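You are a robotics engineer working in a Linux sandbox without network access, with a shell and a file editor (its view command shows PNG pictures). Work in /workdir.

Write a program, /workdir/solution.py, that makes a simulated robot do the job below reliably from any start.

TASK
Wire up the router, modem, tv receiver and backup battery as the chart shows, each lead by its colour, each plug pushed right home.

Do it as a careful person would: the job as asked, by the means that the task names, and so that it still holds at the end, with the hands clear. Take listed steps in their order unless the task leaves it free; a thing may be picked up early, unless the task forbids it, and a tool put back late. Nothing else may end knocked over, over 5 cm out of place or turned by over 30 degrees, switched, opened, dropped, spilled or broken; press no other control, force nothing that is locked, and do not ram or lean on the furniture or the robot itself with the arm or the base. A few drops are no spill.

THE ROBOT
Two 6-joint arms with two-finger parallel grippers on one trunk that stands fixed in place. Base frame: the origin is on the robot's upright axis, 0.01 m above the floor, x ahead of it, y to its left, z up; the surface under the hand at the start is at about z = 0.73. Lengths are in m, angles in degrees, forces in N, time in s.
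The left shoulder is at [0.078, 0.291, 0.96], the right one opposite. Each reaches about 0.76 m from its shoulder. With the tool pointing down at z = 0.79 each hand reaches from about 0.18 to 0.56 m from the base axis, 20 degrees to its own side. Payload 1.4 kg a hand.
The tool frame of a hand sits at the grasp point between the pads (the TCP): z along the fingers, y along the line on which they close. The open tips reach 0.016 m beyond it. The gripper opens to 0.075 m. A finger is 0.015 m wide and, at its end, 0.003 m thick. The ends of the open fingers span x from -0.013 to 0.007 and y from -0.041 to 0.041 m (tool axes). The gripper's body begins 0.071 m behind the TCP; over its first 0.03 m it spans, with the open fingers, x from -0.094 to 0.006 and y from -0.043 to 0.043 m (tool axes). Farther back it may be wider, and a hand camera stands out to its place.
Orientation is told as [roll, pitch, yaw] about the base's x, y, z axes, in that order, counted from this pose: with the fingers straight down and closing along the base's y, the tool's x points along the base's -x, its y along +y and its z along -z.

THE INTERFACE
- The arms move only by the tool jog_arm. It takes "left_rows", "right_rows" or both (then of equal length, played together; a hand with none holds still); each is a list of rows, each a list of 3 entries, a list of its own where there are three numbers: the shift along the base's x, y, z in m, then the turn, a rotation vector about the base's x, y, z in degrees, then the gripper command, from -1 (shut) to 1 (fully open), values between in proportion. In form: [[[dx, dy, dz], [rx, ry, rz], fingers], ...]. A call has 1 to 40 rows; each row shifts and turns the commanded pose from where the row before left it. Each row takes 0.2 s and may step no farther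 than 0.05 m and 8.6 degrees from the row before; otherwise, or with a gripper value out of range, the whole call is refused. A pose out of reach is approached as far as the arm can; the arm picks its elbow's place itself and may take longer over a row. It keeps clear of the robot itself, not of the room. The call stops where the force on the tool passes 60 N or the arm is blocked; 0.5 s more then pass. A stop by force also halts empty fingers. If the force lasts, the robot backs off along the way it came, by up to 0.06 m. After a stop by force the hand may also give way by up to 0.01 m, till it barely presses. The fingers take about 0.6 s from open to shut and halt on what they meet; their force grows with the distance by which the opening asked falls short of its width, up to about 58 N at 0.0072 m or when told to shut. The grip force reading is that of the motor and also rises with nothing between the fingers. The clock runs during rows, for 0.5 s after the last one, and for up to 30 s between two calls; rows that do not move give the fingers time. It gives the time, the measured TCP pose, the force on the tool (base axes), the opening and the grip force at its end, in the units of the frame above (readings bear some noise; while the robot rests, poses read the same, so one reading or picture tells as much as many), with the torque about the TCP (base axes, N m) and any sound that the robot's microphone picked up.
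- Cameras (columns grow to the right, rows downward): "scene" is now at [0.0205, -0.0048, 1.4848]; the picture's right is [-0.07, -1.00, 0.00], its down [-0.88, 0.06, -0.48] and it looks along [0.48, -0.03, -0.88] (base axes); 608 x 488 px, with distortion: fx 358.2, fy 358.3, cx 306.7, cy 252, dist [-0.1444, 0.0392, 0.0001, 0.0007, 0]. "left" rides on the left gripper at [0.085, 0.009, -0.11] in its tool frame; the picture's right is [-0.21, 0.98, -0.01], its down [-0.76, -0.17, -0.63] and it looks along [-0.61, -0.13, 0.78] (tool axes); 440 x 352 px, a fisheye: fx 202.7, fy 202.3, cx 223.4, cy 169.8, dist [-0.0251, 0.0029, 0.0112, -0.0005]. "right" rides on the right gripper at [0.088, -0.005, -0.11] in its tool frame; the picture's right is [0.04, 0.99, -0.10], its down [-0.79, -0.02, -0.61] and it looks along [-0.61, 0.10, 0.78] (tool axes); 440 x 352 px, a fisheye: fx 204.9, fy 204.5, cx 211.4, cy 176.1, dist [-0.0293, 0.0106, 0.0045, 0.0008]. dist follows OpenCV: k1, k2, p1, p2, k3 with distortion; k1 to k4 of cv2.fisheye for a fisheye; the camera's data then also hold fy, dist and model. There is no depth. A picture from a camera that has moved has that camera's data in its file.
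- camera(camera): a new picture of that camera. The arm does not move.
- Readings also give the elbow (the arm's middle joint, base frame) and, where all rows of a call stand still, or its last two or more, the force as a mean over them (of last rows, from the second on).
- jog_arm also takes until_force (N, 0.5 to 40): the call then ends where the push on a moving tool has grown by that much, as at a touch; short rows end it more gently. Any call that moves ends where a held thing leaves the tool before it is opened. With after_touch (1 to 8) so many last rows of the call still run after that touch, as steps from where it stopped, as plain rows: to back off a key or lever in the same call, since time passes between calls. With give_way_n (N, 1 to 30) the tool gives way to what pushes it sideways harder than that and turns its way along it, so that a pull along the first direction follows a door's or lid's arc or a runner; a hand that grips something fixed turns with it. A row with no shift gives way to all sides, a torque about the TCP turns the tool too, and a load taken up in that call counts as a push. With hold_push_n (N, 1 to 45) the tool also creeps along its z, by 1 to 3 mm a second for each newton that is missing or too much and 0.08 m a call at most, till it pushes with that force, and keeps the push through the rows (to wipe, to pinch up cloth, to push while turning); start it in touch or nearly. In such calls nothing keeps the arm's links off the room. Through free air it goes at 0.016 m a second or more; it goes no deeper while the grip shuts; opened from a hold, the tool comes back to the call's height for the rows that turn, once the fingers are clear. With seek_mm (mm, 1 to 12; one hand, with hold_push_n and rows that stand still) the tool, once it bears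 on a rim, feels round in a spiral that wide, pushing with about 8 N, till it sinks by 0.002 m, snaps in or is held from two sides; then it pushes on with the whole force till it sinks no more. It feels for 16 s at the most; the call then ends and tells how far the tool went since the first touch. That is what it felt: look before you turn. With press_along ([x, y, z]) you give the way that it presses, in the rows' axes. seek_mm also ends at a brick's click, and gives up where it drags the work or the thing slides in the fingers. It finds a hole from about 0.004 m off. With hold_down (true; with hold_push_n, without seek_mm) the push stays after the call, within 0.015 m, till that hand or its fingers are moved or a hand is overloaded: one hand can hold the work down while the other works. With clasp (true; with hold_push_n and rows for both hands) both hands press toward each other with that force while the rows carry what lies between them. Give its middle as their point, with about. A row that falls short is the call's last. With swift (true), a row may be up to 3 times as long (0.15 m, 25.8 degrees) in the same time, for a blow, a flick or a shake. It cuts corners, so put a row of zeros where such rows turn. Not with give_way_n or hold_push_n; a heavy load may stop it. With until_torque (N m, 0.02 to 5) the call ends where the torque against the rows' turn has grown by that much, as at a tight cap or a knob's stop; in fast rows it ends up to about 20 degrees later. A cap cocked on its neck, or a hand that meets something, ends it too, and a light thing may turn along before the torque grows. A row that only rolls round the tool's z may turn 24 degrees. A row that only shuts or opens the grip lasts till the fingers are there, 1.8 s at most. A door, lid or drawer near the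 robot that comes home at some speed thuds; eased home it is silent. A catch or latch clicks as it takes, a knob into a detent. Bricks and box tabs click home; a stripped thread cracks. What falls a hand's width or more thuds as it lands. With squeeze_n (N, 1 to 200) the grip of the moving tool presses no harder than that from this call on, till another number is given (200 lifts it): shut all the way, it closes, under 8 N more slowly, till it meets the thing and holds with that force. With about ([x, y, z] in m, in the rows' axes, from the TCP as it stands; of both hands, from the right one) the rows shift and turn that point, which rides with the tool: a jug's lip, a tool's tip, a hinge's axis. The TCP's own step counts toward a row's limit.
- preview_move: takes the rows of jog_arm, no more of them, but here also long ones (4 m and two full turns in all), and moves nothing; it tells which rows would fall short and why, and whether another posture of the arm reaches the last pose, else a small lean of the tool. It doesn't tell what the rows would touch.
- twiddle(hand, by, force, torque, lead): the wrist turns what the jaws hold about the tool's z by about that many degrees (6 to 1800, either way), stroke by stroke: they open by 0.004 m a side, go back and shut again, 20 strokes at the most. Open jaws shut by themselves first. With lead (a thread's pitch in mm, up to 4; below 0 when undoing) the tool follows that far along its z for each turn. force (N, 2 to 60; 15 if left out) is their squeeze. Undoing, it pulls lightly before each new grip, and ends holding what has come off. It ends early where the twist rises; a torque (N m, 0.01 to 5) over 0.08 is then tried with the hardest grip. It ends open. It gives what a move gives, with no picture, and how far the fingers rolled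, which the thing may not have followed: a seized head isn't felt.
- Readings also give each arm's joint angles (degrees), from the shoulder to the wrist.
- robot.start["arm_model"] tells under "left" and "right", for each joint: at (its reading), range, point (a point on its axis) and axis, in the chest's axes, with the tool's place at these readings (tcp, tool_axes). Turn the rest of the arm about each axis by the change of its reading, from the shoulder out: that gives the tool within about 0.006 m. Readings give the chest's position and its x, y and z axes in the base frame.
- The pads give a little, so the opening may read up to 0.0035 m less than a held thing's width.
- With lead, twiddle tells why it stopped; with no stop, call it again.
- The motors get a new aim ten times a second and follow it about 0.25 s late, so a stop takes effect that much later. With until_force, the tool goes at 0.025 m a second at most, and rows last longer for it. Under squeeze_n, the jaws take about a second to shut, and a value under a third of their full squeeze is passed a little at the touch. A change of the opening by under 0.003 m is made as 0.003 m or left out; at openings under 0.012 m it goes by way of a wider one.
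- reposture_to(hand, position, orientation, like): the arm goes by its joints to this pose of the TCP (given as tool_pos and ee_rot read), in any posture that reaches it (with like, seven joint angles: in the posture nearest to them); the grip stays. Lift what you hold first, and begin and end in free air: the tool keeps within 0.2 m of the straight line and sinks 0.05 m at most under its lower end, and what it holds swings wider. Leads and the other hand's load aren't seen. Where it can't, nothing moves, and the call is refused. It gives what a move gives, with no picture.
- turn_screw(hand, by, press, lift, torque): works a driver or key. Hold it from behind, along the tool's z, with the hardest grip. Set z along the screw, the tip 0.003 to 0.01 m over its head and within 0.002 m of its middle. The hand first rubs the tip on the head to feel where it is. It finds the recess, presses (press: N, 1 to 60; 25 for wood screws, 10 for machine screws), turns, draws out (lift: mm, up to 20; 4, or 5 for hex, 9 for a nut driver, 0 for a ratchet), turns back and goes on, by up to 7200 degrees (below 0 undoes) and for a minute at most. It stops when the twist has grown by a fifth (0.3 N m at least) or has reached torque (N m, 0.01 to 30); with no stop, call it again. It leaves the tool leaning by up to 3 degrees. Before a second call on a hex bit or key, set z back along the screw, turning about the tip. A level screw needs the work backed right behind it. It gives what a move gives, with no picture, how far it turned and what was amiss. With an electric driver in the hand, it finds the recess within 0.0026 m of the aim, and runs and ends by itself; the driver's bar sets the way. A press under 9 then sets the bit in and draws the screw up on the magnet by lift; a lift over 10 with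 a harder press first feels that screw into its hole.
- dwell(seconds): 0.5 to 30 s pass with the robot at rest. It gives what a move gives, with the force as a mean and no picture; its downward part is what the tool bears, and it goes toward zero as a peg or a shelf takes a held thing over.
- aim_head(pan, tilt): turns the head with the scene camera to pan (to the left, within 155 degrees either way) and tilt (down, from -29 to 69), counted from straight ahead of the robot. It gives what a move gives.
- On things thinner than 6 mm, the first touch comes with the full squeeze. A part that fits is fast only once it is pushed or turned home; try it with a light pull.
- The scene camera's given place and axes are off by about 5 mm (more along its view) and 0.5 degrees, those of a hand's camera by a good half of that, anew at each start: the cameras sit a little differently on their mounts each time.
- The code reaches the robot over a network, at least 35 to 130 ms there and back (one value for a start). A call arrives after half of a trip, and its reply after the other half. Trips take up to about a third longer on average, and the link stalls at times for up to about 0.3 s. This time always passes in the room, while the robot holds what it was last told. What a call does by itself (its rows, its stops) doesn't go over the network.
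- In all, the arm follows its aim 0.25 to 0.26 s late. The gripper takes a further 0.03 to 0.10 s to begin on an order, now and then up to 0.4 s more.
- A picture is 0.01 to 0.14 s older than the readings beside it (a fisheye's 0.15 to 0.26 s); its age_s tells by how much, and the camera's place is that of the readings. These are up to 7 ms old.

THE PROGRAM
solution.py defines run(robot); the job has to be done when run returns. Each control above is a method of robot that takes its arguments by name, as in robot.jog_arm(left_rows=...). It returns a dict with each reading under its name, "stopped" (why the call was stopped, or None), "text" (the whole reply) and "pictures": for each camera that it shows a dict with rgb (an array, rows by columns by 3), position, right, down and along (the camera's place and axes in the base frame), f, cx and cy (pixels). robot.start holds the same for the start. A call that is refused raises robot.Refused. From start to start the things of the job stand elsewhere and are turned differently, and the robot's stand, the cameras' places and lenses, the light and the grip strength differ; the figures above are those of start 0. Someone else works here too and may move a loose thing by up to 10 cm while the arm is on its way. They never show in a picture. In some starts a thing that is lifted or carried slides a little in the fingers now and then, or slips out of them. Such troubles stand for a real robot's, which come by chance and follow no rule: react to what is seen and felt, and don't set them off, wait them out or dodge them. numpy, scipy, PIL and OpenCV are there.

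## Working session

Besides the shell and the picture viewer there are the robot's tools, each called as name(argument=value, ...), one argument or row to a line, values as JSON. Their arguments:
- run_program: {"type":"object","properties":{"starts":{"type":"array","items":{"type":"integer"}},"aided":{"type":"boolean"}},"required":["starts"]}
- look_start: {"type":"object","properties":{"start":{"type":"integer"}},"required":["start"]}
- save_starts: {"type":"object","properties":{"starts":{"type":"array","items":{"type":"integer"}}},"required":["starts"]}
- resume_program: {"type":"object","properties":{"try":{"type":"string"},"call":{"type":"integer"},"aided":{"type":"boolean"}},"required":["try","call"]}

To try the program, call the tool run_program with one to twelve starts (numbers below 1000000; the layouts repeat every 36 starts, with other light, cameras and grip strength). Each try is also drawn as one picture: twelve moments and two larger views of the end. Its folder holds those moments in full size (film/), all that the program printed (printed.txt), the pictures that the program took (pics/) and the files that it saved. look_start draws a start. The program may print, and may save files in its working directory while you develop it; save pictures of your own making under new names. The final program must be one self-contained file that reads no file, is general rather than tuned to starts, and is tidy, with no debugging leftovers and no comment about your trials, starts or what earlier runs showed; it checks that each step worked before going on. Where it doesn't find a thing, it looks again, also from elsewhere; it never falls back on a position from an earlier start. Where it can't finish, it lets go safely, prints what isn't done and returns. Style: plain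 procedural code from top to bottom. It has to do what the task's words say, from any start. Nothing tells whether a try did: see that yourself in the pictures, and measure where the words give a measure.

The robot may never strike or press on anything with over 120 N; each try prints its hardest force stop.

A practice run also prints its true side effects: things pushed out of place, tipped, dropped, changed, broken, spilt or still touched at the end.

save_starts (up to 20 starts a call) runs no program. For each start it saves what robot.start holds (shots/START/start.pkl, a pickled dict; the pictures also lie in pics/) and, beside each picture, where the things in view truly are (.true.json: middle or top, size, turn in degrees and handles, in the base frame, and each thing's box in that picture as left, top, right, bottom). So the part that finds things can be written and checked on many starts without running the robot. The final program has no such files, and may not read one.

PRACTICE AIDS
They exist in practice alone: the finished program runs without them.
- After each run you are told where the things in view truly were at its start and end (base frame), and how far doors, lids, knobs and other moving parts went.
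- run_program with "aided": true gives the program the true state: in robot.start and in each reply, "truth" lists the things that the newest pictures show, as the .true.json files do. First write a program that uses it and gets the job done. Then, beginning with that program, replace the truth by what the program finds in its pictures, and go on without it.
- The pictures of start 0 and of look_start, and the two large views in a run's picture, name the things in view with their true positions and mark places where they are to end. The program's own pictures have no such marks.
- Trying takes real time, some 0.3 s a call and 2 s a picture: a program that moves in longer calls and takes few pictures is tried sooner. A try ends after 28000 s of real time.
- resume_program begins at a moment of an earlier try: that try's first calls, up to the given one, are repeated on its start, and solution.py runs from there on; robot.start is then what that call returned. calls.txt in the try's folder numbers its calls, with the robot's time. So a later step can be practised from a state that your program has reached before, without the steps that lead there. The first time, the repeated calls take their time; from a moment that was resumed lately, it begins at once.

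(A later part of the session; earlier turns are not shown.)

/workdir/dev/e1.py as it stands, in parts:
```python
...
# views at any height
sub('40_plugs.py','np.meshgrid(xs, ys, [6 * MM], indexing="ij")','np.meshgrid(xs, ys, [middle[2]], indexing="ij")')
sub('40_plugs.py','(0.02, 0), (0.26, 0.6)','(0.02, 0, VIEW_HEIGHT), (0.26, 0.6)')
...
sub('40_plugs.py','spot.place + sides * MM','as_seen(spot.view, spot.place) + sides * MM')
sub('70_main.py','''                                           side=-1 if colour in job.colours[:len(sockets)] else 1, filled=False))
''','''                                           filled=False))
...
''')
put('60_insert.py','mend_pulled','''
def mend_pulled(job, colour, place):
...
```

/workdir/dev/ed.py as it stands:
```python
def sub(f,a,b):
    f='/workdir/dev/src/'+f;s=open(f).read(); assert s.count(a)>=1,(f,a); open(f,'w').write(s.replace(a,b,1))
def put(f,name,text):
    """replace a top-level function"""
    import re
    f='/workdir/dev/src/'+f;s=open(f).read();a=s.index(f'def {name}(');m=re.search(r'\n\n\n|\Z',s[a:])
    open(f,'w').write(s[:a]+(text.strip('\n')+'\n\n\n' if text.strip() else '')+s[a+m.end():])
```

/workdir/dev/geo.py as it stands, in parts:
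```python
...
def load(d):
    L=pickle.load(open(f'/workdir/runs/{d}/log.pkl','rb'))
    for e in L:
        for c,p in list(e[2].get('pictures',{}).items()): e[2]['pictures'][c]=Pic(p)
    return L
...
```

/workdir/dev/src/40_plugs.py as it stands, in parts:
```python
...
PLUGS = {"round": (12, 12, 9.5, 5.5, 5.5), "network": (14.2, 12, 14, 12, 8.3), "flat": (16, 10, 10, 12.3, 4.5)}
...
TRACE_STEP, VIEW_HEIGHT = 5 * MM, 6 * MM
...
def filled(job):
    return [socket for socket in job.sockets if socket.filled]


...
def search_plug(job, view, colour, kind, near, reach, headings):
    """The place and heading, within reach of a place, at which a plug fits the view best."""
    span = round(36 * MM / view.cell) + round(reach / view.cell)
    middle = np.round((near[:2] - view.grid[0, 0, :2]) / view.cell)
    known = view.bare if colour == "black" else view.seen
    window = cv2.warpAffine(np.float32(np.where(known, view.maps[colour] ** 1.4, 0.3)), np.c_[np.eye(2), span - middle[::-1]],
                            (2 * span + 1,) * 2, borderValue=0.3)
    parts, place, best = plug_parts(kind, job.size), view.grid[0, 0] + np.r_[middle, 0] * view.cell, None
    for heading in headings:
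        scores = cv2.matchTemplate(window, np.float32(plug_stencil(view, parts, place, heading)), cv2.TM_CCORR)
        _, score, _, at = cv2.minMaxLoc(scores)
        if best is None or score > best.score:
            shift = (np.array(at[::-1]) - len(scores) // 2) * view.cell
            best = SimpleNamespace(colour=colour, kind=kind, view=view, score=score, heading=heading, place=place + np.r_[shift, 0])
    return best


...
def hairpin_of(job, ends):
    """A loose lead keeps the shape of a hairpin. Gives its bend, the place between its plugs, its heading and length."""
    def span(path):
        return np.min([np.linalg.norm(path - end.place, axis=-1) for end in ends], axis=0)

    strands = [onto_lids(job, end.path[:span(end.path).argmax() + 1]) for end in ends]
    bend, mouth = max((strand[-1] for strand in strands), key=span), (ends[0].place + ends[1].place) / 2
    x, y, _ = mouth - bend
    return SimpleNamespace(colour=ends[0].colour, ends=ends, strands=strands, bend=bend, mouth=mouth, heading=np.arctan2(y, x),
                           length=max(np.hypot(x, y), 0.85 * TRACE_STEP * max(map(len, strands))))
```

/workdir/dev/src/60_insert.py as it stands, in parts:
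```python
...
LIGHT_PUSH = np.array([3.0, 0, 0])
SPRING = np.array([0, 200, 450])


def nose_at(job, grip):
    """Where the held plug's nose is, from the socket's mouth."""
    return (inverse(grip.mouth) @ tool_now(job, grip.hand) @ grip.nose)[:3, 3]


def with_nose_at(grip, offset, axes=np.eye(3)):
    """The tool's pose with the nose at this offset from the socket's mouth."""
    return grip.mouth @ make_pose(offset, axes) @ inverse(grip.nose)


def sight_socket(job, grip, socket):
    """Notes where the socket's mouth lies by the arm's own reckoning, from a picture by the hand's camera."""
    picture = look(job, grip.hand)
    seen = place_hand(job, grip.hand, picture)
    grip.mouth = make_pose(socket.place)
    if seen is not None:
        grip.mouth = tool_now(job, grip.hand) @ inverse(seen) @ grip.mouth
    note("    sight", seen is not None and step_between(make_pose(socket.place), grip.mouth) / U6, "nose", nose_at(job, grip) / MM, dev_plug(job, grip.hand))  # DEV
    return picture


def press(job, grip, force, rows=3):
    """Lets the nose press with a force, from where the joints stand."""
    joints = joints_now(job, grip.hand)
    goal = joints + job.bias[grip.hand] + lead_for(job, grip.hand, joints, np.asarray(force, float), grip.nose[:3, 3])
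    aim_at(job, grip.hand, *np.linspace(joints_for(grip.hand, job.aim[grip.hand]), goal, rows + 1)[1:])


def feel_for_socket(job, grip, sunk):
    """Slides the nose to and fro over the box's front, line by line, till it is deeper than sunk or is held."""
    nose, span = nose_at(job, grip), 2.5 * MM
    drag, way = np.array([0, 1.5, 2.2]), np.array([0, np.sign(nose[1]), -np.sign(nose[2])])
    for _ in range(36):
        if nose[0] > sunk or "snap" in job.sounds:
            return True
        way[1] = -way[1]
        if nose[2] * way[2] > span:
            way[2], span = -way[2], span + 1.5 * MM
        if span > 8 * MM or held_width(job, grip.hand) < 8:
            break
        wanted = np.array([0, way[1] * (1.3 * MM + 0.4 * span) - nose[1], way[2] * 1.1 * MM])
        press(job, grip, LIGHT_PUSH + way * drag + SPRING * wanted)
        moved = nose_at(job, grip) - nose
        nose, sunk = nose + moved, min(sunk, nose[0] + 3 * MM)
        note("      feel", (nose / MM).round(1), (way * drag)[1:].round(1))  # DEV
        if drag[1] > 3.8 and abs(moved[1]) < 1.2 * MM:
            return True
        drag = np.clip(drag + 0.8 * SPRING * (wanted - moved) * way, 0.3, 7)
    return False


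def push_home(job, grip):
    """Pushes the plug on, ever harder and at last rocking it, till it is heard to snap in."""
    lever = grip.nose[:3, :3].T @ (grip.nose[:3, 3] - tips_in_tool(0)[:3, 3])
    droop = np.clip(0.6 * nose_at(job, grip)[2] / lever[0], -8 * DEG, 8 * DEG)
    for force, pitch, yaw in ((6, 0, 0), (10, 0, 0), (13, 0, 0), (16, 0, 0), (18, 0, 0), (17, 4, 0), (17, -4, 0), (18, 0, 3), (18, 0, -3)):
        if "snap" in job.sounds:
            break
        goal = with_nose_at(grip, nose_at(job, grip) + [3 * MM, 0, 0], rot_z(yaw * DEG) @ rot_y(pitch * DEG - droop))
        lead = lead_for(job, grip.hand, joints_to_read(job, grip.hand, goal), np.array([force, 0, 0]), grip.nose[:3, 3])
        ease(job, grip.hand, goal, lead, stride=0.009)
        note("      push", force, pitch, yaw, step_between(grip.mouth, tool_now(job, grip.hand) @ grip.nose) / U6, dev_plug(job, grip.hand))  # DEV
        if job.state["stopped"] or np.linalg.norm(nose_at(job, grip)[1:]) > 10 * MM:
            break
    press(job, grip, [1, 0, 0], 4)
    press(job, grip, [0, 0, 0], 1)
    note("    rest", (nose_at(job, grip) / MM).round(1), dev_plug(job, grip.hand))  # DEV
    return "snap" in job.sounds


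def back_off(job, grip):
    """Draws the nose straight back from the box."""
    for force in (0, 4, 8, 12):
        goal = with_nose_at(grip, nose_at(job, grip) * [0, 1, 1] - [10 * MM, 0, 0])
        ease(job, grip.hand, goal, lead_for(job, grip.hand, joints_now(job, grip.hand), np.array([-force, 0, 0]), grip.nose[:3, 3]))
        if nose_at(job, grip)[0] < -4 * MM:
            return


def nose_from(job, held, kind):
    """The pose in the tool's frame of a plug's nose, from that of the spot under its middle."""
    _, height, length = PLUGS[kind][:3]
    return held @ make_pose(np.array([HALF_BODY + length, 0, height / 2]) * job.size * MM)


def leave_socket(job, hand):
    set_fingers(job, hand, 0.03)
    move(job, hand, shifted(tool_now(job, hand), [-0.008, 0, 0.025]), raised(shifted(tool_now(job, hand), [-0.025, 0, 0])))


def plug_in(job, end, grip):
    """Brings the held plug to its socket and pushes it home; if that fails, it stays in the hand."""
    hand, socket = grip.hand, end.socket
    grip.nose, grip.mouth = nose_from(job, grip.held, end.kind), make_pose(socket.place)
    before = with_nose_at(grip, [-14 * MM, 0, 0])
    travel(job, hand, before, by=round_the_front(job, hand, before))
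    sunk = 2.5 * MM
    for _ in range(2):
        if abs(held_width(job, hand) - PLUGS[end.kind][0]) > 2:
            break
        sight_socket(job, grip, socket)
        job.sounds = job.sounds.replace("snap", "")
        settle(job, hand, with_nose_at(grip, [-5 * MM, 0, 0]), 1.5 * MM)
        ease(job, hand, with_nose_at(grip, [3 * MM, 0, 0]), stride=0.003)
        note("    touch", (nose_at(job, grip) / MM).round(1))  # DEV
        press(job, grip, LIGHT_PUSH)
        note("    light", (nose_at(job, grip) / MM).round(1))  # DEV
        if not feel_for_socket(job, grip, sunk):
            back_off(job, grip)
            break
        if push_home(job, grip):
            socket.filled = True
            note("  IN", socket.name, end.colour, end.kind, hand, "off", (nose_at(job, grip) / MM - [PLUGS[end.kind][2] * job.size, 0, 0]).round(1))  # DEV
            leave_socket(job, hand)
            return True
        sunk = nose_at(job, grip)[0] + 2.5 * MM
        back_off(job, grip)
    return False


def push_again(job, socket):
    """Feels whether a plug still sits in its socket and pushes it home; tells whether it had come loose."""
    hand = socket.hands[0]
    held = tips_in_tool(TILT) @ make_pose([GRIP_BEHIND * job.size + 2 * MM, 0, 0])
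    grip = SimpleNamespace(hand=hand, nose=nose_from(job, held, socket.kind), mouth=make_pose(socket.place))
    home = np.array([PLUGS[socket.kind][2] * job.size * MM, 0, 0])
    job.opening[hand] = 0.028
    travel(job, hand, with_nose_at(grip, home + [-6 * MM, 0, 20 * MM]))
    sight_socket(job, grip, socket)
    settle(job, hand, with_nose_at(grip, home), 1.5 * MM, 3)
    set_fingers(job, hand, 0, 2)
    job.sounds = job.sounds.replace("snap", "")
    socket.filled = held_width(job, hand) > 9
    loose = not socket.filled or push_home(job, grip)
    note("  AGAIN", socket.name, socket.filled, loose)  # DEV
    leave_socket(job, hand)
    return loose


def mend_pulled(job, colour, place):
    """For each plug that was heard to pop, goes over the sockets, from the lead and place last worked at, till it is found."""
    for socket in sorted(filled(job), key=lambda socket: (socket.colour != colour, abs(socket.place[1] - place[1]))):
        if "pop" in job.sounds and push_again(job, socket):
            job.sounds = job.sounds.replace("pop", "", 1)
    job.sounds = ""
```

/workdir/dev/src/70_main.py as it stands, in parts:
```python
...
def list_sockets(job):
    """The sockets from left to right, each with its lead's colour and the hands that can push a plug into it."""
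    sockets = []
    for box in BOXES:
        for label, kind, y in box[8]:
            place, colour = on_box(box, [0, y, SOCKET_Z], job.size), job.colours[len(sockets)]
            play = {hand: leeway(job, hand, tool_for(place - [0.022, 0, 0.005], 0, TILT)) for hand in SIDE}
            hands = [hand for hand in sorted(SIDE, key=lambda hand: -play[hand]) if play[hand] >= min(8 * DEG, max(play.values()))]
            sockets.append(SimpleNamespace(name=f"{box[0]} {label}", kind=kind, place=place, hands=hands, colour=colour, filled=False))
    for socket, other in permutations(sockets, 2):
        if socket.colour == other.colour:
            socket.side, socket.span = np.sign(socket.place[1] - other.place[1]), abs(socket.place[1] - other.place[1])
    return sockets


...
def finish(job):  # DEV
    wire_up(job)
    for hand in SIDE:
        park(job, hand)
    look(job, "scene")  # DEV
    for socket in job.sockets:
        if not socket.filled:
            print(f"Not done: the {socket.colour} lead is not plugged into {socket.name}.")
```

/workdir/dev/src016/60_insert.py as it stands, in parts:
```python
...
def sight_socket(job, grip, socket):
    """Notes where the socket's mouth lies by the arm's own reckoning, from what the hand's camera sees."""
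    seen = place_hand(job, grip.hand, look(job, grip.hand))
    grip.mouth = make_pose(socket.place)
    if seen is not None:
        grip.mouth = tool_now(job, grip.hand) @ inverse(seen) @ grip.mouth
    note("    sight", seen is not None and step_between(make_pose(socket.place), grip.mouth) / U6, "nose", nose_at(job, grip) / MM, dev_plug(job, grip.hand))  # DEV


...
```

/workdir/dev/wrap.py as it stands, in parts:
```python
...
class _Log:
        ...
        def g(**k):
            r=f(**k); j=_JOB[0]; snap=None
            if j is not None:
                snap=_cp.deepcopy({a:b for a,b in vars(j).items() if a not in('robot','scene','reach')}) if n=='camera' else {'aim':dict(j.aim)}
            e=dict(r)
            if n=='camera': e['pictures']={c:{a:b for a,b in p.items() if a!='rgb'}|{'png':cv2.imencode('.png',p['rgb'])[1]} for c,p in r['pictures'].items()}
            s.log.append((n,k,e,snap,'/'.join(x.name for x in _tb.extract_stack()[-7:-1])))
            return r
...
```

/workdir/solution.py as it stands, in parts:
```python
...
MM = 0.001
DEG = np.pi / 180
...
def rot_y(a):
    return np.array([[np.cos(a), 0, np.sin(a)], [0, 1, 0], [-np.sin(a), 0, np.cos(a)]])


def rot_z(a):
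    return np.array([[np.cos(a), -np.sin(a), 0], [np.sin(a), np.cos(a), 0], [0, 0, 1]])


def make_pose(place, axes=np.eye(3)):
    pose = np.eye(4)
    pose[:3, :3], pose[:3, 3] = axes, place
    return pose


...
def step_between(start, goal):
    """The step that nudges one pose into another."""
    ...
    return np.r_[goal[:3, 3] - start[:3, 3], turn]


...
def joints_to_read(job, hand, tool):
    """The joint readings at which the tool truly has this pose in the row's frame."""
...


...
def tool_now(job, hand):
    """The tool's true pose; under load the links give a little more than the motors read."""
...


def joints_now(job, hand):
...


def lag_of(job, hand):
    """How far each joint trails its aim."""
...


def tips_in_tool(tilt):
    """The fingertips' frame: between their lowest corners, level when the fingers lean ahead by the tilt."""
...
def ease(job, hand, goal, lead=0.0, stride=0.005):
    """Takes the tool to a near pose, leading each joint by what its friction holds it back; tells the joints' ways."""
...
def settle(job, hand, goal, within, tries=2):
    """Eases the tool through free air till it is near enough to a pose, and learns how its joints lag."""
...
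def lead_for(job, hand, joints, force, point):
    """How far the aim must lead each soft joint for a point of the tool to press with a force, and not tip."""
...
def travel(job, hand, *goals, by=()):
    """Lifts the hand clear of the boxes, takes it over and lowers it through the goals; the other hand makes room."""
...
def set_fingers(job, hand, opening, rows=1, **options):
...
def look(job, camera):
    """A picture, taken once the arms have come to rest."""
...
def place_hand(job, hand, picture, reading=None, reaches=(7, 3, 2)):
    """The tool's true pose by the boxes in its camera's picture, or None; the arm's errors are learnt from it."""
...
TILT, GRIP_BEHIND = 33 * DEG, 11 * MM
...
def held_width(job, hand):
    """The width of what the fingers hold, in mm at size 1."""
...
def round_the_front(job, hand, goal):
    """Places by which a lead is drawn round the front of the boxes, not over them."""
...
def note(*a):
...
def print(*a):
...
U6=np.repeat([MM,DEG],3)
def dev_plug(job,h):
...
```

```bash
cd /workdir/dev; cp -r src src024; cat > e2.py <<'EOF'
from ed import *
F='60_insert.py'
sub(F,'''SPRING = np.array([0, 200, 450])
''','''SPRING = np.array([0, 200, 450])

# The pushes that start a plug in its socket and those that take it home: newtons, and degrees of pitch and yaw to rock it by.
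STARTING_PUSHES = [(6, 0, 0), (10, 0, 0), (13, -4, 0), (15, 0, 3), (16, 3, 0), (17, 0, -3), (18, -3, 0)]
FIRM_PUSHES = [(10, 0, 0), (14, 0, 0), (18, 0, 0), (22, -3, 0), (26, 0, 3), (30, 0, -3), (34, 2, 0), (38, 0, 0), (42, -2, 2), (46, 0, -2)]
''')
put(F,'feel_for_socket','''
def push(job, grip, force, pitch, yaw):
    """Lets the nose press with a force, from where it stands and with the plug leaning by so many degrees."""
    goal = with_nose_at(grip, nose_at(job, grip) + [3 * MM, 0, 0], rot_z(yaw * DEG) @ rot_y(pitch * DEG))
    lead = lead_for(job, grip.hand, joints_to_read(job, grip.hand, goal), np.asarray(force, float), grip.nose[:3, 3])
    ease(job, grip.hand, goal, lead, stride=0.012)
    note("      push", round(force[0]), round(pitch), yaw, (step_between(grip.mouth, tool_now(job, grip.hand) @ grip.nose) / U6).round(1), round(abs(lag_of(job, grip.hand)).max() / DEG), dev_plug(job, grip.hand))  # DEV


def has_sunk(job, grip):
    return nose_at(job, grip)[0] > grip.sunk or "snap" in job.sounds


def has_strayed(job, grip):
    return np.linalg.norm(nose_at(job, grip)[1:]) > 12 * MM or held_width(job, grip.hand) < 8


def touch_front(job, grip):
    """Sets the nose lightly on the socket's mouth, and notes from what depth on it will count as sunk."""
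    job.sounds = job.sounds.replace("snap", "")
    settle(job, grip.hand, with_nose_at(grip, [-4 * MM, 0, -1 * MM]), 1.5 * MM, 3)
    ease(job, grip.hand, with_nose_at(grip, [5 * MM, 0, -1 * MM]), stride=0.003)
    note("    touch", (nose_at(job, grip) / MM).round(1))  # DEV
    press(job, grip, LIGHT_PUSH)
    note("    light", (nose_at(job, grip) / MM).round(1))  # DEV
    grip.sunk = np.clip(nose_at(job, grip)[0] + 2.5 * MM, 5.5 * MM, 9.5 * MM)


def feel_for_socket(job, grip):
    """Slides the nose to and fro over the box's front, line by line, till it sinks or is held; tells where, or else the middle."""
    nose, span = nose_at(job, grip), 2.5 * MM
    drag, way = np.array([0, 1.5, 2.2]), np.array([0, np.sign(nose[1]), -np.sign(nose[2])])
    for _ in range(30):
        way[1] = -way[1]
        if nose[2] * way[2] > span:
            way[2], span = -way[2], span + 1.5 * MM
        wanted = np.array([0, way[1] * (1.3 * MM + 0.4 * span) - nose[1], way[2] * 1.1 * MM])
        press(job, grip, LIGHT_PUSH + way * drag + SPRING * wanted)
        moved = nose_at(job, grip) - nose
        nose = nose + moved
        note("      feel", (nose / MM).round(1), (way * drag)[1:].round(1))  # DEV
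        if has_sunk(job, grip) or drag[1] > 3.8 and abs(moved[1]) < 1.2 * MM:
            return nose
        if span > 8 * MM or has_strayed(job, grip):
            break
        drag = np.clip(drag + 0.8 * SPRING * (wanted - moved) * way, 0.3, 7)
    return np.zeros(3)


def start_plug(job, grip, toward):
    """Pushes the nose on and toward a spot, ever harder and rocking it; tells whether it sank in."""
    for force, pitch, yaw in STARTING_PUSHES:
        if has_sunk(job, grip) or has_strayed(job, grip):
            break
        aside = np.clip(0.12 * (toward - nose_at(job, grip))[1:] / MM, -0.35, 0.35)
        push(job, grip, force * np.r_[1, aside], pitch, yaw)
    return has_sunk(job, grip) and not has_strayed(job, grip)
''')
put(F,'push_home','''
def push_home(job, grip, socket):
    """Pushes the plug on till it is heard to snap in, and notes how it sits. The wrist pushes harder if it also bears down."""
    lever = grip.nose[:3, :3].T @ (grip.nose[:3, 3] - tips_in_tool(0)[:3, 3])
    droop = np.clip(0.6 * nose_at(job, grip)[2] / lever[0] / DEG, -8, 8)
    for force, pitch, yaw in FIRM_PUSHES:
        if "snap" in job.sounds or has_strayed(job, grip):
            break
        push(job, grip, [force, 0, -1.2 * max(0, force - 21)], pitch - droop, yaw)
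    press(job, grip, [1, 0, 0], 4)
    press(job, grip, [0, 0, 0], 1)
    note("    rest", (nose_at(job, grip) / MM).round(1), dev_plug(job, grip.hand))  # DEV
    socket.filled = "snap" in job.sounds or not has_strayed(job, grip)
    return "snap" in job.sounds
''')
put(F,'back_off','''
def back_off(job, grip):
    """Draws the nose straight back from the box."""
    press(job, grip, [1, 0, 0])
    for force in (0, 4, 8):
        goal = with_nose_at(grip, nose_at(job, grip) * [0, 1, 1] - [8 * MM, 0, 0])
        ease(job, grip.hand, goal, lead_for(job, grip.hand, joints_now(job, grip.hand), np.array([-force, 0, 0]), grip.nose[:3, 3]))
        if nose_at(job, grip)[0] < -2 * MM:
            return
    press(job, grip, [0, 0, 0])
''')
put(F,'plug_in','''
def plug_in(job, end, grip):
    """Brings the held plug to its socket and pushes it home; if it doesn't go in, it stays in the hand."""
    hand, socket = grip.hand, end.socket
    grip.nose, grip.mouth = nose_from(job, grip.held, end.kind), make_pose(socket.place)
    before = with_nose_at(grip, [-14 * MM, 0, 0])
    travel(job, hand, before, by=round_the_front(job, hand, before))
    for feeling in (False, True, False):
        if abs(held_width(job, hand) - PLUGS[end.kind][0]) > 2:
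            break
        sight_socket(job, grip, socket)
        touch_front(job, grip)
        if start_plug(job, grip, feel_for_socket(job, grip) if feeling else np.zeros(3)):
            socket.home = push_home(job, grip, socket)
        if socket.filled:
            note("  IN", socket.home, socket.name, end.colour, end.kind, hand, "off", (nose_at(job, grip) / MM - [PLUGS[end.kind][2] * job.size, 0, 0]).round(1))  # DEV
            leave_socket(job, hand)
            break
        back_off(job, grip)
    return socket.filled
''')
put(F,'push_again','''
def push_again(job, socket):
    """Feels whether a plug sits in its socket and pushes it home; tells whether it was gone or snapped in."""
    hand = socket.hands[0]
    held = tips_in_tool(TILT) @ make_pose([GRIP_BEHIND * job.size + 2 * MM, 0, 0])
    grip = SimpleNamespace(hand=hand, nose=nose_from(job, held, socket.kind), mouth=make_pose(socket.place))
    home = np.array([PLUGS[socket.kind][2] * job.size * MM, 0, 0])
    job.opening[hand] = 0.028
    travel(job, hand, with_nose_at(grip, home + [-6 * MM, 0, 20 * MM]))
    sight_socket(job, grip, socket)
    settle(job, hand, with_nose_at(grip, home), 1.5 * MM, 3)
    set_fingers(job, hand, 0, 2)
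    job.sounds = job.sounds.replace("snap", "")
    socket.filled = held_width(job, hand) > 9
    changed = not socket.filled or push_home(job, grip, socket)
    socket.home = socket.filled and (socket.home or changed)
    note("  AGAIN", socket.name, socket.filled, changed)  # DEV
    leave_socket(job, hand)
    return changed
''')
put(F,'mend_pulled','''
def mend(job, colour, place):
    """Pushes again on plugs that have not snapped in. For each one heard to pop, goes over the sockets, nearest first, till it is found."""
    for socket in sorted(filled(job), key=lambda socket: (socket.colour != colour, abs(socket.place[1] - place[1]))):
        while socket.filled and not socket.home and socket.pushes < 3:
            socket.pushes += 1
            push_again(job, socket)
        if "pop" in job.sounds and push_again(job, socket):
            job.sounds = job.sounds.replace("pop", "", 1)
    job.sounds = ""
''')
sub(F,'''  # DEV
    return picture
''','''  # DEV
''')
sub(F,'''    picture = look(job, grip.hand)
    seen = place_hand(job, grip.hand, picture)
''','''    seen = place_hand(job, grip.hand, look(job, grip.hand))
''')
M='70_main.py'
sub(M,'colour=colour, filled=False))','colour=colour,\n                                           filled=False, home=False, pushes=0))')
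sub(M,'mend_pulled(','mend(')
sub(M,'''        if not socket.filled:
            print(f"Not done: the {socket.colour} lead is not plugged into {socket.name}.")''','''        if not socket.home:
            print(f"Not done: the {socket.colour} lead is not {'pushed home in' if socket.filled else 'plugged into'} {socket.name}.")''')
sub('40_plugs.py','length=max(np.hypot(x, y), 0.85 * TRACE_STEP * max(map(len, strands))))','length=max(np.hypot(x, y), 0.85 * TRACE_STEP * max(map(len, strands)), 0.17))')
EOF
python3 e2.py; echo "ROUNDS = 24" > xr.py; python3 build.py dev xr.py; python3 -c "
import ast;ast.parse(open('/workdir/solution.py').read())"; python3 -m pyflakes ../solution.py 2>&1 | head; python3 - <<'EOF'
import pickle
L=pickle.load(open('/workdir/runs/018_start38/log.pkl','rb'))
for e in L:
    if e[0]=='camera': print(e[2].keys());break
print([(i,e[0],e[2]['heard']) for i,e in enumerate(L) if e[2].get('heard')])
EOF
```

```text
python3.13: No module named pyflakes
dict_keys(['stopped', 'text', 'taken', 'truth', 'pictures'])
[(46, 'jog_arm', 'snap'), (66, 'jog_arm', 'snap'), (111, 'jog_arm', 'snap'), (132, 'jog_arm', 'snap'), (176, 'jog_arm', 'snap')]
```

run_program(
  starts=[36,37,42,43],
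  aided=true,
)

```text
start 36: the program ran to its end; ended at 855 s after 471 calls; force stops 0; side effects: none; picture: runs/025_start36/film.png
truly, at the start (base frame, m): blue lead middle [0.55, 0.386, 0.733]; blue network plug middle [0.452, 0.408, 0.736], turned 59.0 degrees; blue network plug middle [0.45, 0.439, 0.736], turned 69.0 degrees; red lead middle [0.472, 0.292, 0.732]; red round plug middle [0.325, 0.261, 0.736], turned 39.0 degrees; red flat plug middle [0.33, 0.346, 0.735], turned 83.0 degrees; green lead middle [0.312, 0.064, 0.733]; green round plug middle [0.322, 0.186, 0.736], turned -18.0 degrees; green round plug middle [0.402, 0.135, 0.736], turned -32.0 degrees; black lead middle [0.574, -0.392, 0.733]; black round plug middle [0.518, -0.448, 0.736], turned 92.0 degrees; black round plug middle [0.465, -0.444, 0.736], turned 118.0 degrees; yellow lead middle [0.501, -0.453, 0.735]; yellow network plug middle [0.349, -0.493, 0.736], turned 90.0 degrees; yellow network plug middle [0.35, -0.397, 0.736], turned 39.0 degrees
truly, at the end (base frame, m): blue lead middle [0.372, 0.151, 0.745]; blue network plug middle [0.479, 0.187, 0.758], turned -93.0 degrees; blue network plug middle [0.476, 0.114, 0.758], turned -93.0 degrees; red lead middle [0.359, 0.095, 0.743]; red round plug middle [0.479, 0.24, 0.758], turned 88.0 degrees; red flat plug middle [0.466, -0.055, 0.758], turned 86.0 degrees; green lead middle [0.36, -0.046, 0.744]; green round plug middle [0.469, 0.012, 0.758], turned -89.0 degrees; green round plug middle [0.464, -0.106, 0.758], turned -91.0 degrees; black lead middle [0.357, -0.197, 0.746]; black round plug middle [0.461, -0.157, 0.759], turned -91.0 degrees; black round plug middle [0.458,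 -0.23, 0.758], turned -92.0 degrees; yellow lead middle [0.282, -0.254, 0.736]; yellow network plug middle [0.457, -0.281, 0.758], turned -95.0 degrees; yellow network plug middle [0.379, -0.211, 0.738], turned -82.0 degrees
Not done: the yellow lead is not plugged into ROUTER WAN.

start 37: the program ran to its end; ended at 811 s after 452 calls; force stops 0; side effects: none; picture: runs/025_start37/film.png
truly, at the start (base frame, m): blue lead middle [0.332, 0.366, 0.733]; blue network plug middle [0.257, 0.389, 0.736], turned 36.0 degrees; blue network plug middle [0.229, 0.423, 0.736], turned 73.0 degrees; red lead middle [0.501, 0.377, 0.734]; red round plug middle [0.407, 0.293, 0.736], turned 153.0 degrees; red flat plug middle [0.37, 0.292, 0.735], turned 117.0 degrees; green lead middle [0.359, 0.043, 0.733]; green round plug middle [0.315, 0.136, 0.736], turned 1.0 degrees; green round plug middle [0.354, 0.159, 0.736], turned 10.0 degrees; black lead middle [0.653, -0.531, 0.731]; black round plug middle [0.542, -0.511, 0.736], turned 66.0 degrees; black round plug middle [0.586, -0.455, 0.736], turned 41.0 degrees; yellow lead middle [0.523, -0.259, 0.732]; yellow network plug middle [0.455, -0.213, 0.736], turned 40.0 degrees; yellow network plug middle [0.39, -0.116, 0.736], turned 93.0 degrees
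truly, at the end (base frame, m): blue lead middle [0.205, 0.134, 0.739]; blue network plug middle [0.304, 0.185, 0.739], turned -88.0 degrees; blue network plug middle [0.304, 0.114, 0.738], turned -62.0 degrees; red lead middle [0.318, 0.114, 0.74]; red round plug middle [0.417, 0.297, 0.756], turned -80.0 degrees; red flat plug middle [0.465, 0.003, 0.756], turned -81.0 degrees; green lead middle [0.36, 0.026, 0.743]; green round plug middle [0.453, 0.079, 0.756], turned -81.0 degrees; green round plug middle [0.471, -0.042, 0.756], turned -84.0 degrees; black lead middle [0.351, -0.171, 0.757]; black round plug middle [0.49, -0.169, 0.757], turned -89.0 degrees; black round plug middle [0.233, -0.183, 0.677], turned 59.0 degrees; yellow lead middle [0.357, -0.036, 0.739]; yellow network plug middle [0.447, 0.125, 0.756], turned -80.0 degrees; yellow network plug middle [0.502, -0.215, 0.756], turned -81.0 degrees; red tape gun middle [0.309, 0.834, 0.759], turned 78.0 degrees
Not done: the blue lead is not plugged into TV RECEIVER LAN.
Not done: the blue lead is not plugged into ROUTER LAN.
Not done: the black lead is not plugged into BACKUP BATTERY 12 V.

start 42: the program ran to its end; ended at 806 s after 432 calls; force stops 0; side effects: none; picture: runs/025_start42/film.png
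truly, at the start (base frame, m): blue lead middle [0.454, 0.482, 0.734]; blue network plug middle [0.348, 0.512, 0.737], turned 58.0 degrees; blue network plug middle [0.375, 0.553, 0.737], turned 66.0 degrees; red lead middle [0.574, 0.387, 0.757]; red round plug middle [0.423, 0.337, 0.737], turned 125.0 degrees; red flat plug middle [0.456, 0.413, 0.736], turned 84.0 degrees; green lead middle [0.439, 0.108, 0.734]; green round plug middle [0.35, 0.173, 0.737], turned 45.0 degrees; green round plug middle [0.383, 0.205, 0.737], turned 40.0 degrees; black lead middle [0.714, -0.311, 0.734]; black round plug middle [0.62, -0.321, 0.737], turned 72.0 degrees; black round plug middle [0.605, -0.281, 0.737], turned 83.0 degrees; yellow lead middle [0.648, -0.184, 0.734]; yellow network plug middle [0.507, -0.234, 0.737], turned 123.0 degrees; yellow network plug middle [0.485, -0.2, 0.737], turned 122.0 degrees
truly, at the end (base frame, m): blue lead middle [0.461, 0.347, 0.766]; blue network plug middle [0.509, 0.262, 0.759], turned 94.0 degrees; blue network plug middle [0.434, 0.407, 0.747], turned -163.0 degrees; red lead middle [0.377, 0.237, 0.744]; red round plug middle [0.501, 0.389, 0.758], turned -86.0 degrees; red flat plug middle [0.517, 0.093, 0.758], turned -89.0 degrees; green lead middle [0.414, 0.104, 0.75]; green round plug middle [0.514, 0.166, 0.758], turned -88.0 degrees; green round plug middle [0.52, 0.045, 0.758], turned -90.0 degrees; black lead middle [0.707, -0.31, 0.734]; black round plug middle [0.609, -0.324, 0.737], turned 77.0 degrees; black round plug middle [0.6, -0.282, 0.737], turned 85.0 degrees; yellow lead middle [0.35, 0.059, 0.74]; yellow network plug middle [0.482, 0.007, 0.74], turned -76.0 degrees; yellow network plug middle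 [0.432, -0.093, 0.737], turned -137.0 degrees
Not done: the blue lead is not plugged into TV RECEIVER LAN.
Not done: the yellow lead is not plugged into ROUTER WAN.
Not done: the black lead is not plugged into BACKUP BATTERY 12 V.
Not done: the black lead is not plugged into MODEM POWER.
Not done: the yellow lead is not plugged into MODEM LAN.

start 43: the program ran to its end; ended at 727 s after 389 calls; force stops 0; side effects: net red lead a on the floor; net red lead b on the floor; picture: runs/025_start43/film.png
truly, at the start (base frame, m): blue lead middle [0.502, 0.304, 0.741]; blue network plug middle [0.411, 0.365, 0.742], turned 47.0 degrees; blue network plug middle [0.439, 0.392, 0.742], turned 48.0 degrees; red lead middle [0.538, 0.272, 0.739]; red round plug middle [0.394, 0.209, 0.742], turned 104.0 degrees; red flat plug middle [0.384, 0.247, 0.741], turned 105.0 degrees; green lead middle [0.432, -0.048, 0.739]; green round plug middle [0.378, 0.059, 0.742], turned 11.0 degrees; green round plug middle [0.495, 0.059, 0.742], turned -4.0 degrees; black lead middle [0.338, -0.523, 0.738]; black round plug middle [0.223, -0.51, 0.742], turned 64.0 degrees; black round plug middle [0.287, -0.415, 0.742], turned 42.0 degrees; yellow lead middle [0.419, -0.362, 0.738]; yellow network plug middle [0.3, -0.3, 0.742], turned 80.0 degrees; yellow network plug middle [0.275, -0.271, 0.742], turned 93.0 degrees
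truly, at the end (base frame, m): blue lead middle [0.398, 0.131, 0.748]; blue network plug middle [0.509, 0.148, 0.764], turned -102.0 degrees; blue network plug middle [0.495, 0.078, 0.765], turned -101.0 degrees; green lead middle [0.358, -0.053, 0.748]; green round plug middle [0.472, -0.022, 0.765], turned -102.0 degrees; green round plug middle [0.448, -0.138, 0.764], turned -102.0 degrees; black lead middle [0.328, -0.202, 0.75]; black round plug middle [0.437, -0.189, 0.764], turned -101.0 degrees; black round plug middle [0.422, -0.259, 0.765], turned -101.0 degrees; yellow lead middle [0.344, -0.119, 0.749]; yellow network plug middle [0.414, -0.312, 0.765], turned -101.0 degrees; yellow network plug middle [0.484, 0.027, 0.764], turned -101.0 degrees
Not done: the red lead is not plugged into TV RECEIVER POWER.
Not done: the red lead is not plugged into BACKUP BATTERY 5 V.
```

```bash
cd /workdir/dev; cat > ins.py <<'EOF'
import sys,re
for r in sys.argv[1:]:
    cur=None;col='';sh='';fl='';print(r)
    for l in open(f'/workdir/runs/{r}/out.txt'):
        if not l.startswith('['): continue
        i=l[1:].split()[0];t=l.split(']',1)[1];v=[[round(float(x)) for x in g.split()[:3]] for g in re.findall(r'\[([-0-9. e+]+)\]',t)]
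        w=t.split()
        if w[0]=='NEXT': col=w[1]
        if w[0]=='shut:': sh=f'w{w[2]} a{w[4]}'
        if w[0]=='sight':
            if cur is None: cur=f'{i} {col} {sh} t{w[-1]}';p=''
            cur+=p+' |';n=0;p=''
        if cur is None: continue
        if w[0]=='light': cur+=f' L{v[0]}';last=v[0]
        if w[0]=='feel': n+=1;last=v[0]
        if w[0]=='STOPPED': cur+=' STOP'
        if w[0]=='push':
            if n: cur+=f' f{n}{last}';n=0
            p=f' P{w[1]},{w[2]},{w[3]}{v[0]}'
        if w[0]=='rest': cur+=f'{p} R{v[0]}';p=''
        if w[0] in('IN','lay','AGAIN'): print((cur+p+' '+w[0]+' '+(w[1] if w[0]!='lay' else '')).replace(', ',','));cur=None
EOF
python3 ins.py 025_start{36,37,42,43}
cat > sm.sh <<'EOF'
#!/bin/bash
for r in "$@"; do echo "== $r"; grep -E '\] +(NEXT|TURN|out at|lay at|IN|AGAIN|STOPPED|heard [^s]|PRINT|Trace)' /workdir/runs/$r/out.txt | sed -E 's/np.float(64|32)//g; s/array//g; s/ +/ /g; s/\[ /[/g; s/^\[([0-9]+) [0-9.]+\]/\1/; s/\.([] ])/\1/g; s/(BACKUP |TV )//; s/ IN (True|False).*/ IN \1/; s/network/net/' | cut -c1-${W:-90} | awk '/NEXT|TURN/{printf "\n%s",$0;next}{$1="";printf " ;%s",$0}END{print ""}'; done
EOF
chmod +x sm.sh; ./sm.sh 025_start{36,37}
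```

```text
025_start36
43 green w12.0 a12.6 t91 | L[5,1,-1] P26,1,3[13,-4,-2] R[14,1,0] IN True
70 green w11.8 a9.8 t91 | L[5,-1,-2] P26,1,3[14,-6,-3] R[13,1,-1] IN True
121 red w12.0 a12.6 t91 | L[3,0,-3] P22,-1,0[11,2,-2] R[12,0,-1] IN True
149 red w16.4 a11.3 t91 | L[3,0,0] P22,-1,0[11,4,-2] R[11,-1,0] IN True
222 yellow w14.1 a8.2 t90 | L[8,0,0] P22,-2,0[18,0,-1] R[19,1,0] IN True
346 black w11.8 a11.1 t85 | L[6,0,-1] P26,0,3[13,-4,-1] R[14,0,0] IN True
371 black w12.0 a8.4 t92 | L[2,-1,-2] STOP STOP P22,-2,0[10,-2,-2] R[11,0,-1] IN True
429 blue w14.1 a11.4 t89 | L[8,-2,1] P22,-3,0[20,3,-1] R[21,0,0] IN True
453 blue w14.3 a11.0 t91 | L[6,1,0] P22,-2,0[17,2,-1] R[18,0,0] IN True
025_start37
43 green w11.5 a6.6 t92 | L[1,0,-2] P10,0,0[7,-3,-1] R[7,0,-1] IN True
66 green w11.5 a11.5 t91 | L[6,-1,0] P10,1,0[14,-4,-2] R[13,0,-1] IN True
108 yellow w14.0 a12.2 t90 | L[6,0,0] P14,1,0[15,1,-2] R[16,0,0] IN True
131 yellow w13.8 a9.3 t91 | L[6,-1,0] P14,0,0[14,-2,-1] R[16,0,-1] IN True
166 red w11.5 a6.6 t91 | L[-1,-1,-5] STOP P18,-3,0[-3,0,-6] | L[-2,1,-5] f30[2,4,-3] STOP STOP STOP P10,3,0[10,4,-4] R[10,2,-3] IN True
239 red w15.8 a10.4 t91 | L[2,1,-2] P14,4,0[11,1,-4] R[9,0,-2] IN True
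354 black w11.5 a9.2 t91 | L[1,-1,-3] P15,0,3[9,-4,2] R[10,-2,2] IN True
025_start42
54 green w11.4 a7.9 t91 | L[3,0,-1] P22,-2,0[10,3,-1] R[11,0,1] IN True
85 green w11.4 a10.6 t91 | L[4,0,0] P30,1,-3[13,4,-3] R[12,-1,-2] IN True
132 red w15.7 a9.7 t91 | L[1,0,-2] P18,-3,0[6,3,-2] R[6,-2,0] IN True
160 red w11.4 a8.5 t90 | L[2,-2,-1] P16,3,0[9,-3,-1] R[10,1,0] IN True
286 blue w14.3 a8.6 t91 | L[9,-1,3] P18,0,0[19,1,-1] R[20,-2,0] IN True
025_start43
85 green w12.0 a12.0 t91 | L[8,0,2] P22,-2,0[18,7,-2] R[16,-1,-1] IN True
114 green w12.0 a11.6 t91 | L[6,2,0] P18,1,0[13,5,-1] R[14,-1,0] IN True
170 yellow w14.5 a12.4 t88 | L[9,3,1] P14,0,0[21,0,-2] R[22,-1,-2] IN True
219 yellow w14.4 a12.9 t93 | L[8,-1,1] P14,1,0[22,-3,-2] R[20,0,-2] IN True
293 blue w14.2 a18.3 t92 | L[8,-1,1] P10,0,0[20,2,-1] R[20,-1,0] IN True
313 blue w14.2 a13.4 t91 | L[8,0,0] P10,0,0[19,1,0] R[20,-1,0] IN True
346 black w12.0 a13.3 t91 | L[6,0,0] P22,-2,0[13,-1,-2] R[14,0,-1] IN True
373 black w12.0 a12.4 t91 | L[6,0,1] P18,1,0[12,0,-2] R[14,1,-1] IN True
== 025_start36

34 NEXT green round [-84 156] 61 0.73 L 85 to BATTERY 9 V 0 ; IN True
62 NEXT green round [-170 146] 90 0.78 L 78 to ROUTER POWER 0 ; IN True
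87 TURN red [-169 319] 180 L 266 ('left', -3, 15, 15)
99 TURN red [-175 320] -180 L 265 ('left', -3, 15, 29) ; out at [-106.69 172.73] -68 cost 1.7
113 NEXT red round [-94 216] 9 0.77 L 57 to RECEIVER POWER 2 ; IN True
141 NEXT red flat [-156 166] -65 0.8 L 68 to BATTERY 5 V 0 ; IN True
165 TURN yellow [-111 -429] -175 L 273 ('right', -3, 33, 29) ; out at [-97.04 -175.88] 71 cost 1.9 ; STOPPED right None {'right hand out of reach, approached as far as the arm can': "row ; STOPPED right None {'right hand out of reach, approached as far as the arm can': "row ; STOPPED right None {'right hand out of reach, approached as far as the arm can': "row
186 TURN yellow [-110 -431] -166 L 276 ('right', -3, 15, 50) ; out at [-95.69 -201.71] 62 cost 1.8
201 NEXT yellow net [-104 -332] 0 0.81 L 40 to MODEM LAN 2 ; lay at [-124 -350] from -4 to -40 cost 0.7
213 NEXT yellow net [-126 -342] -20 0.81 L 49 to MODEM LAN 3 ; IN True
237 NEXT yellow net [-120 -266] -38 0.69 L 27 to ROUTER WAN 0 ; lay at [-124 -200] from -36 to 40 cost 1.0
250 NEXT yellow net [-112 -228] 14 0.73 L 30 to ROUTER WAN 1 ; lay at [-124 -200] from 14 to 40 cost 1.0
263 NEXT yellow net [-98 -218] 5 0.73 L 32 to ROUTER WAN 2 ; lay at [-147 -200] from 5 to 40 cost 0.9
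275 NEXT yellow net [-102 -214] 13 0.76 L 31 to ROUTER WAN 3 ; lay at [-101 -175] from 6 to 30 cost 0.8
287 NEXT yellow net [-94 -204] 13 0.76 L 33 to ROUTER WAN 4 ; lay at [-147 -200] from 6 to 40 cost 0.7
301 NEXT yellow net [-92 -200] 13 0.77 L 36 to ROUTER WAN 5 ; lay at [-124 -150] from 6 to 50 cost 0.8
313 TURN black [-145 -306] 126 L 174 ('right', -3, 15, 15) ; out at [-116.28 -284.67] -53 cost 2.3
326 NEXT black round [-136 -268] -128 0.67 L 81 to BATTERY 12 V 1 ; lay at [-101 -300] from -110 to -70 cost 0.9
338 NEXT black round [-100 -296] -81 0.67 L 80 to BATTERY 12 V 2 ; IN True
363 NEXT black round [-174 -336] -75 0.71 L 71 to MODEM POWER 0 ; STOPPED right stopped in row 3 (right hand): the arm was blocked; the commanded pose i ; STOPPED right stopped in row 1 (right hand): the arm was blocked; the commanded pose i ; IN True
392 TURN blue [-50 443] 164 L 180 ('left', -3, 15, 40) ; out at [-92.15 126.52] 29 cost 1.3
407 NEXT blue net [-78 164] 38 0.75 L 86 to RECEIVER LAN 1 ; lay at [-170 200] from 38 to 60 cost 0.9
420 NEXT blue net [-72 146] 25 0.77 L 37 to ROUTER LAN 2 ; IN True
445 NEXT blue net [-132 252] 65 0.8 L 75 to RECEIVER LAN 0 ; IN True ; PRINT Not done: the yellow lead is not plugged into ROUTER WAN.
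== 025_start37

34 NEXT green round [-94 136] 94 0.73 L 83 to BATTERY 9 V 0 ; IN True
55 NEXT green round [-140 94] 61 0.7 L 77 to ROUTER POWER 0 ; IN True
80 TURN yellow [-77 -197] 127 L 323 ('right', -3, 15, 33) ; out at [-95.42 -176.71] -65 cost 2.1
96 NEXT yellow net [-86 -18] 12 0.77 L 48 to ROUTER WAN 1 ; IN True
123 NEXT yellow net [-102 -120] -11 0.76 L 54 to MODEM LAN 0 ; IN True
144 TURN red [-37 259] -161 L 255 ('left', -3, 33, 30) ; out at [-103.09 177.55] -72 cost 1.8
157 NEXT red round [-80 148] -62 0.75 L 121 to RECEIVER POWER 1 ; STOPPED left stopped in row 1 (left hand): the arm was blocked; the commanded pose is ; STOPPED left stopped in row 4 (left hand): the arm was blocked; the commanded pose is ; STOPPED left stopped in row 1 (left hand): the arm was blocked; the commanded pose is ; STOPPED left stopped in row 18 (left hand): the arm was blocked; the commanded pose is ; IN True
230 NEXT red flat [-150 142] -88 0.73 L 44 to BATTERY 5 V 0 ; IN True
255 TURN blue [-145 399] 145 L 179 ('left', -3, 15, 28) ; out at [-81.8 152.38] -51 cost 2.2
270 NEXT blue net [-176 152] -38 0.8 L 20 to ROUTER LAN 1 ; lay at [-147 100] from -38 to 20 cost 2.5
282 NEXT blue net [-146 98] 18 0.78 L 18 to ROUTER LAN 2 ; STOPPED left None {'left hand out of reach, approached as far as the arm can': "row 25 ; STOPPED left None {'left hand out of reach, approached as far as the arm can': "row 1 ; STOPPED left None {'left hand out of reach, approached as far as the arm can': "row 1 ; STOPPED left None {'left hand out of reach, approached as far as the arm can': "row 1
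292 NEXT blue net [-146 98] 18 0.77 L 18 to ROUTER LAN 3 ; STOPPED left None {'left hand out of reach, approached as far as the arm can': "row 25 ; STOPPED left None {'left hand out of reach, approached as far as the arm can': "row 1 ; STOPPED left None {'left hand out of reach, approached as far as the arm can': "row 1 ; STOPPED left None {'left hand out of reach, approached as far as the arm can': "row 1
302 TURN blue [-140 133] -26 L 170 ('right', -6, 33, 40) ; STOPPED right None {'right hand out of reach, approached as far as the arm can': "row
308 NEXT blue net [-134 168] -5 0.82 L 21 to RECEIVER LAN 5 ; STOPPED left None {'left hand out of reach, approached as far as the arm can': "row 23 ; STOPPED left None {'left hand out of reach, approached as far as the arm can': "row 1 ; STOPPED left None {'left hand out of reach, approached as far as the arm can': "row 1 ; STOPPED left None {'left hand out of reach, approached as far as the arm can': "row 1
318 TURN black [76 -539] 52 L 170 ('right', -6, 33, 25)
330 TURN black [77 -542] 47 L 170 ('right', -3, 33, 20) ; out at [-132.1 -245.11] 63 cost 2.0 ; STOPPED right None {'right hand out of reach, approached as far as the arm can': "row
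345 NEXT black round [-90 -380] 2 0.8 L 30 to MODEM POWER 2 ; IN True
370 NEXT black None [-221 -228] 180 0 L 39 to BATTERY 12 V 0 ; lay at [-170 -175] from 180 to 90 cost 2.8
382 NEXT black None [-223 -177] 172 0 L 41 to BATTERY 12 V 1 ; STOPPED left None {'left hand out of reach, approached as far as the arm can': "row 38 ; STOPPED left None {'left hand out of reach, approached as far as the arm can': "row 1 ; STOPPED left None {'left hand out of reach, approached as far as the arm can': "row 1 ; STOPPED left None {'left hand out of reach, approached as far as the arm can': "row 1 ; STOPPED left None {'left hand out of reach, approached as far as the arm can': "row 1 ; STOPPED left None {'left hand out of reach, approached as far as the arm can': "row 1 ; STOPPED left None {'left hand out of reach, approached as far as the arm can': "row 1 ; STOPPED left None {'left hand out of reach, approached as far as the arm can': "row 1 ; STOPPED left None {'left hand out of reach, approached as far as the arm can': "row 1 ; STOPPED left None {'left hand out of reach, approached as far as the arm can': "row 1
398 NEXT black None [-223 -176] 170 0 L 41 to BATTERY 12 V 2 ; lay at [-147 -200] from 170 to 90 cost 2.8
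410 NEXT black None [-225 -177] 182 0 L 43 to BATTERY 12 V 3
415 NEXT black None [-224 -177] 182 0 L 42 to BATTERY 12 V 4 ; lay at [-170 -225] from 182 to 80 cost 3.0
428 NEXT black None [-223 -192] 183 0 L 42 to BATTERY 12 V 5 ; lay at [-147 -200] from 183 to 90 cost 2.7
440 NEXT black None [-222 -174] 180 0 L 42 to BATTERY 12 V 6 ; lay at [-170 -250] from 180 to 80 cost 2.9 ; PRINT Not done: the blue lead is not plugged into RECEIVER LAN. ; PRINT Not done: the blue lead is not plugged into ROUTER LAN. ; PRINT Not done: the black lead is not plugged into BATTERY 12 V.
```

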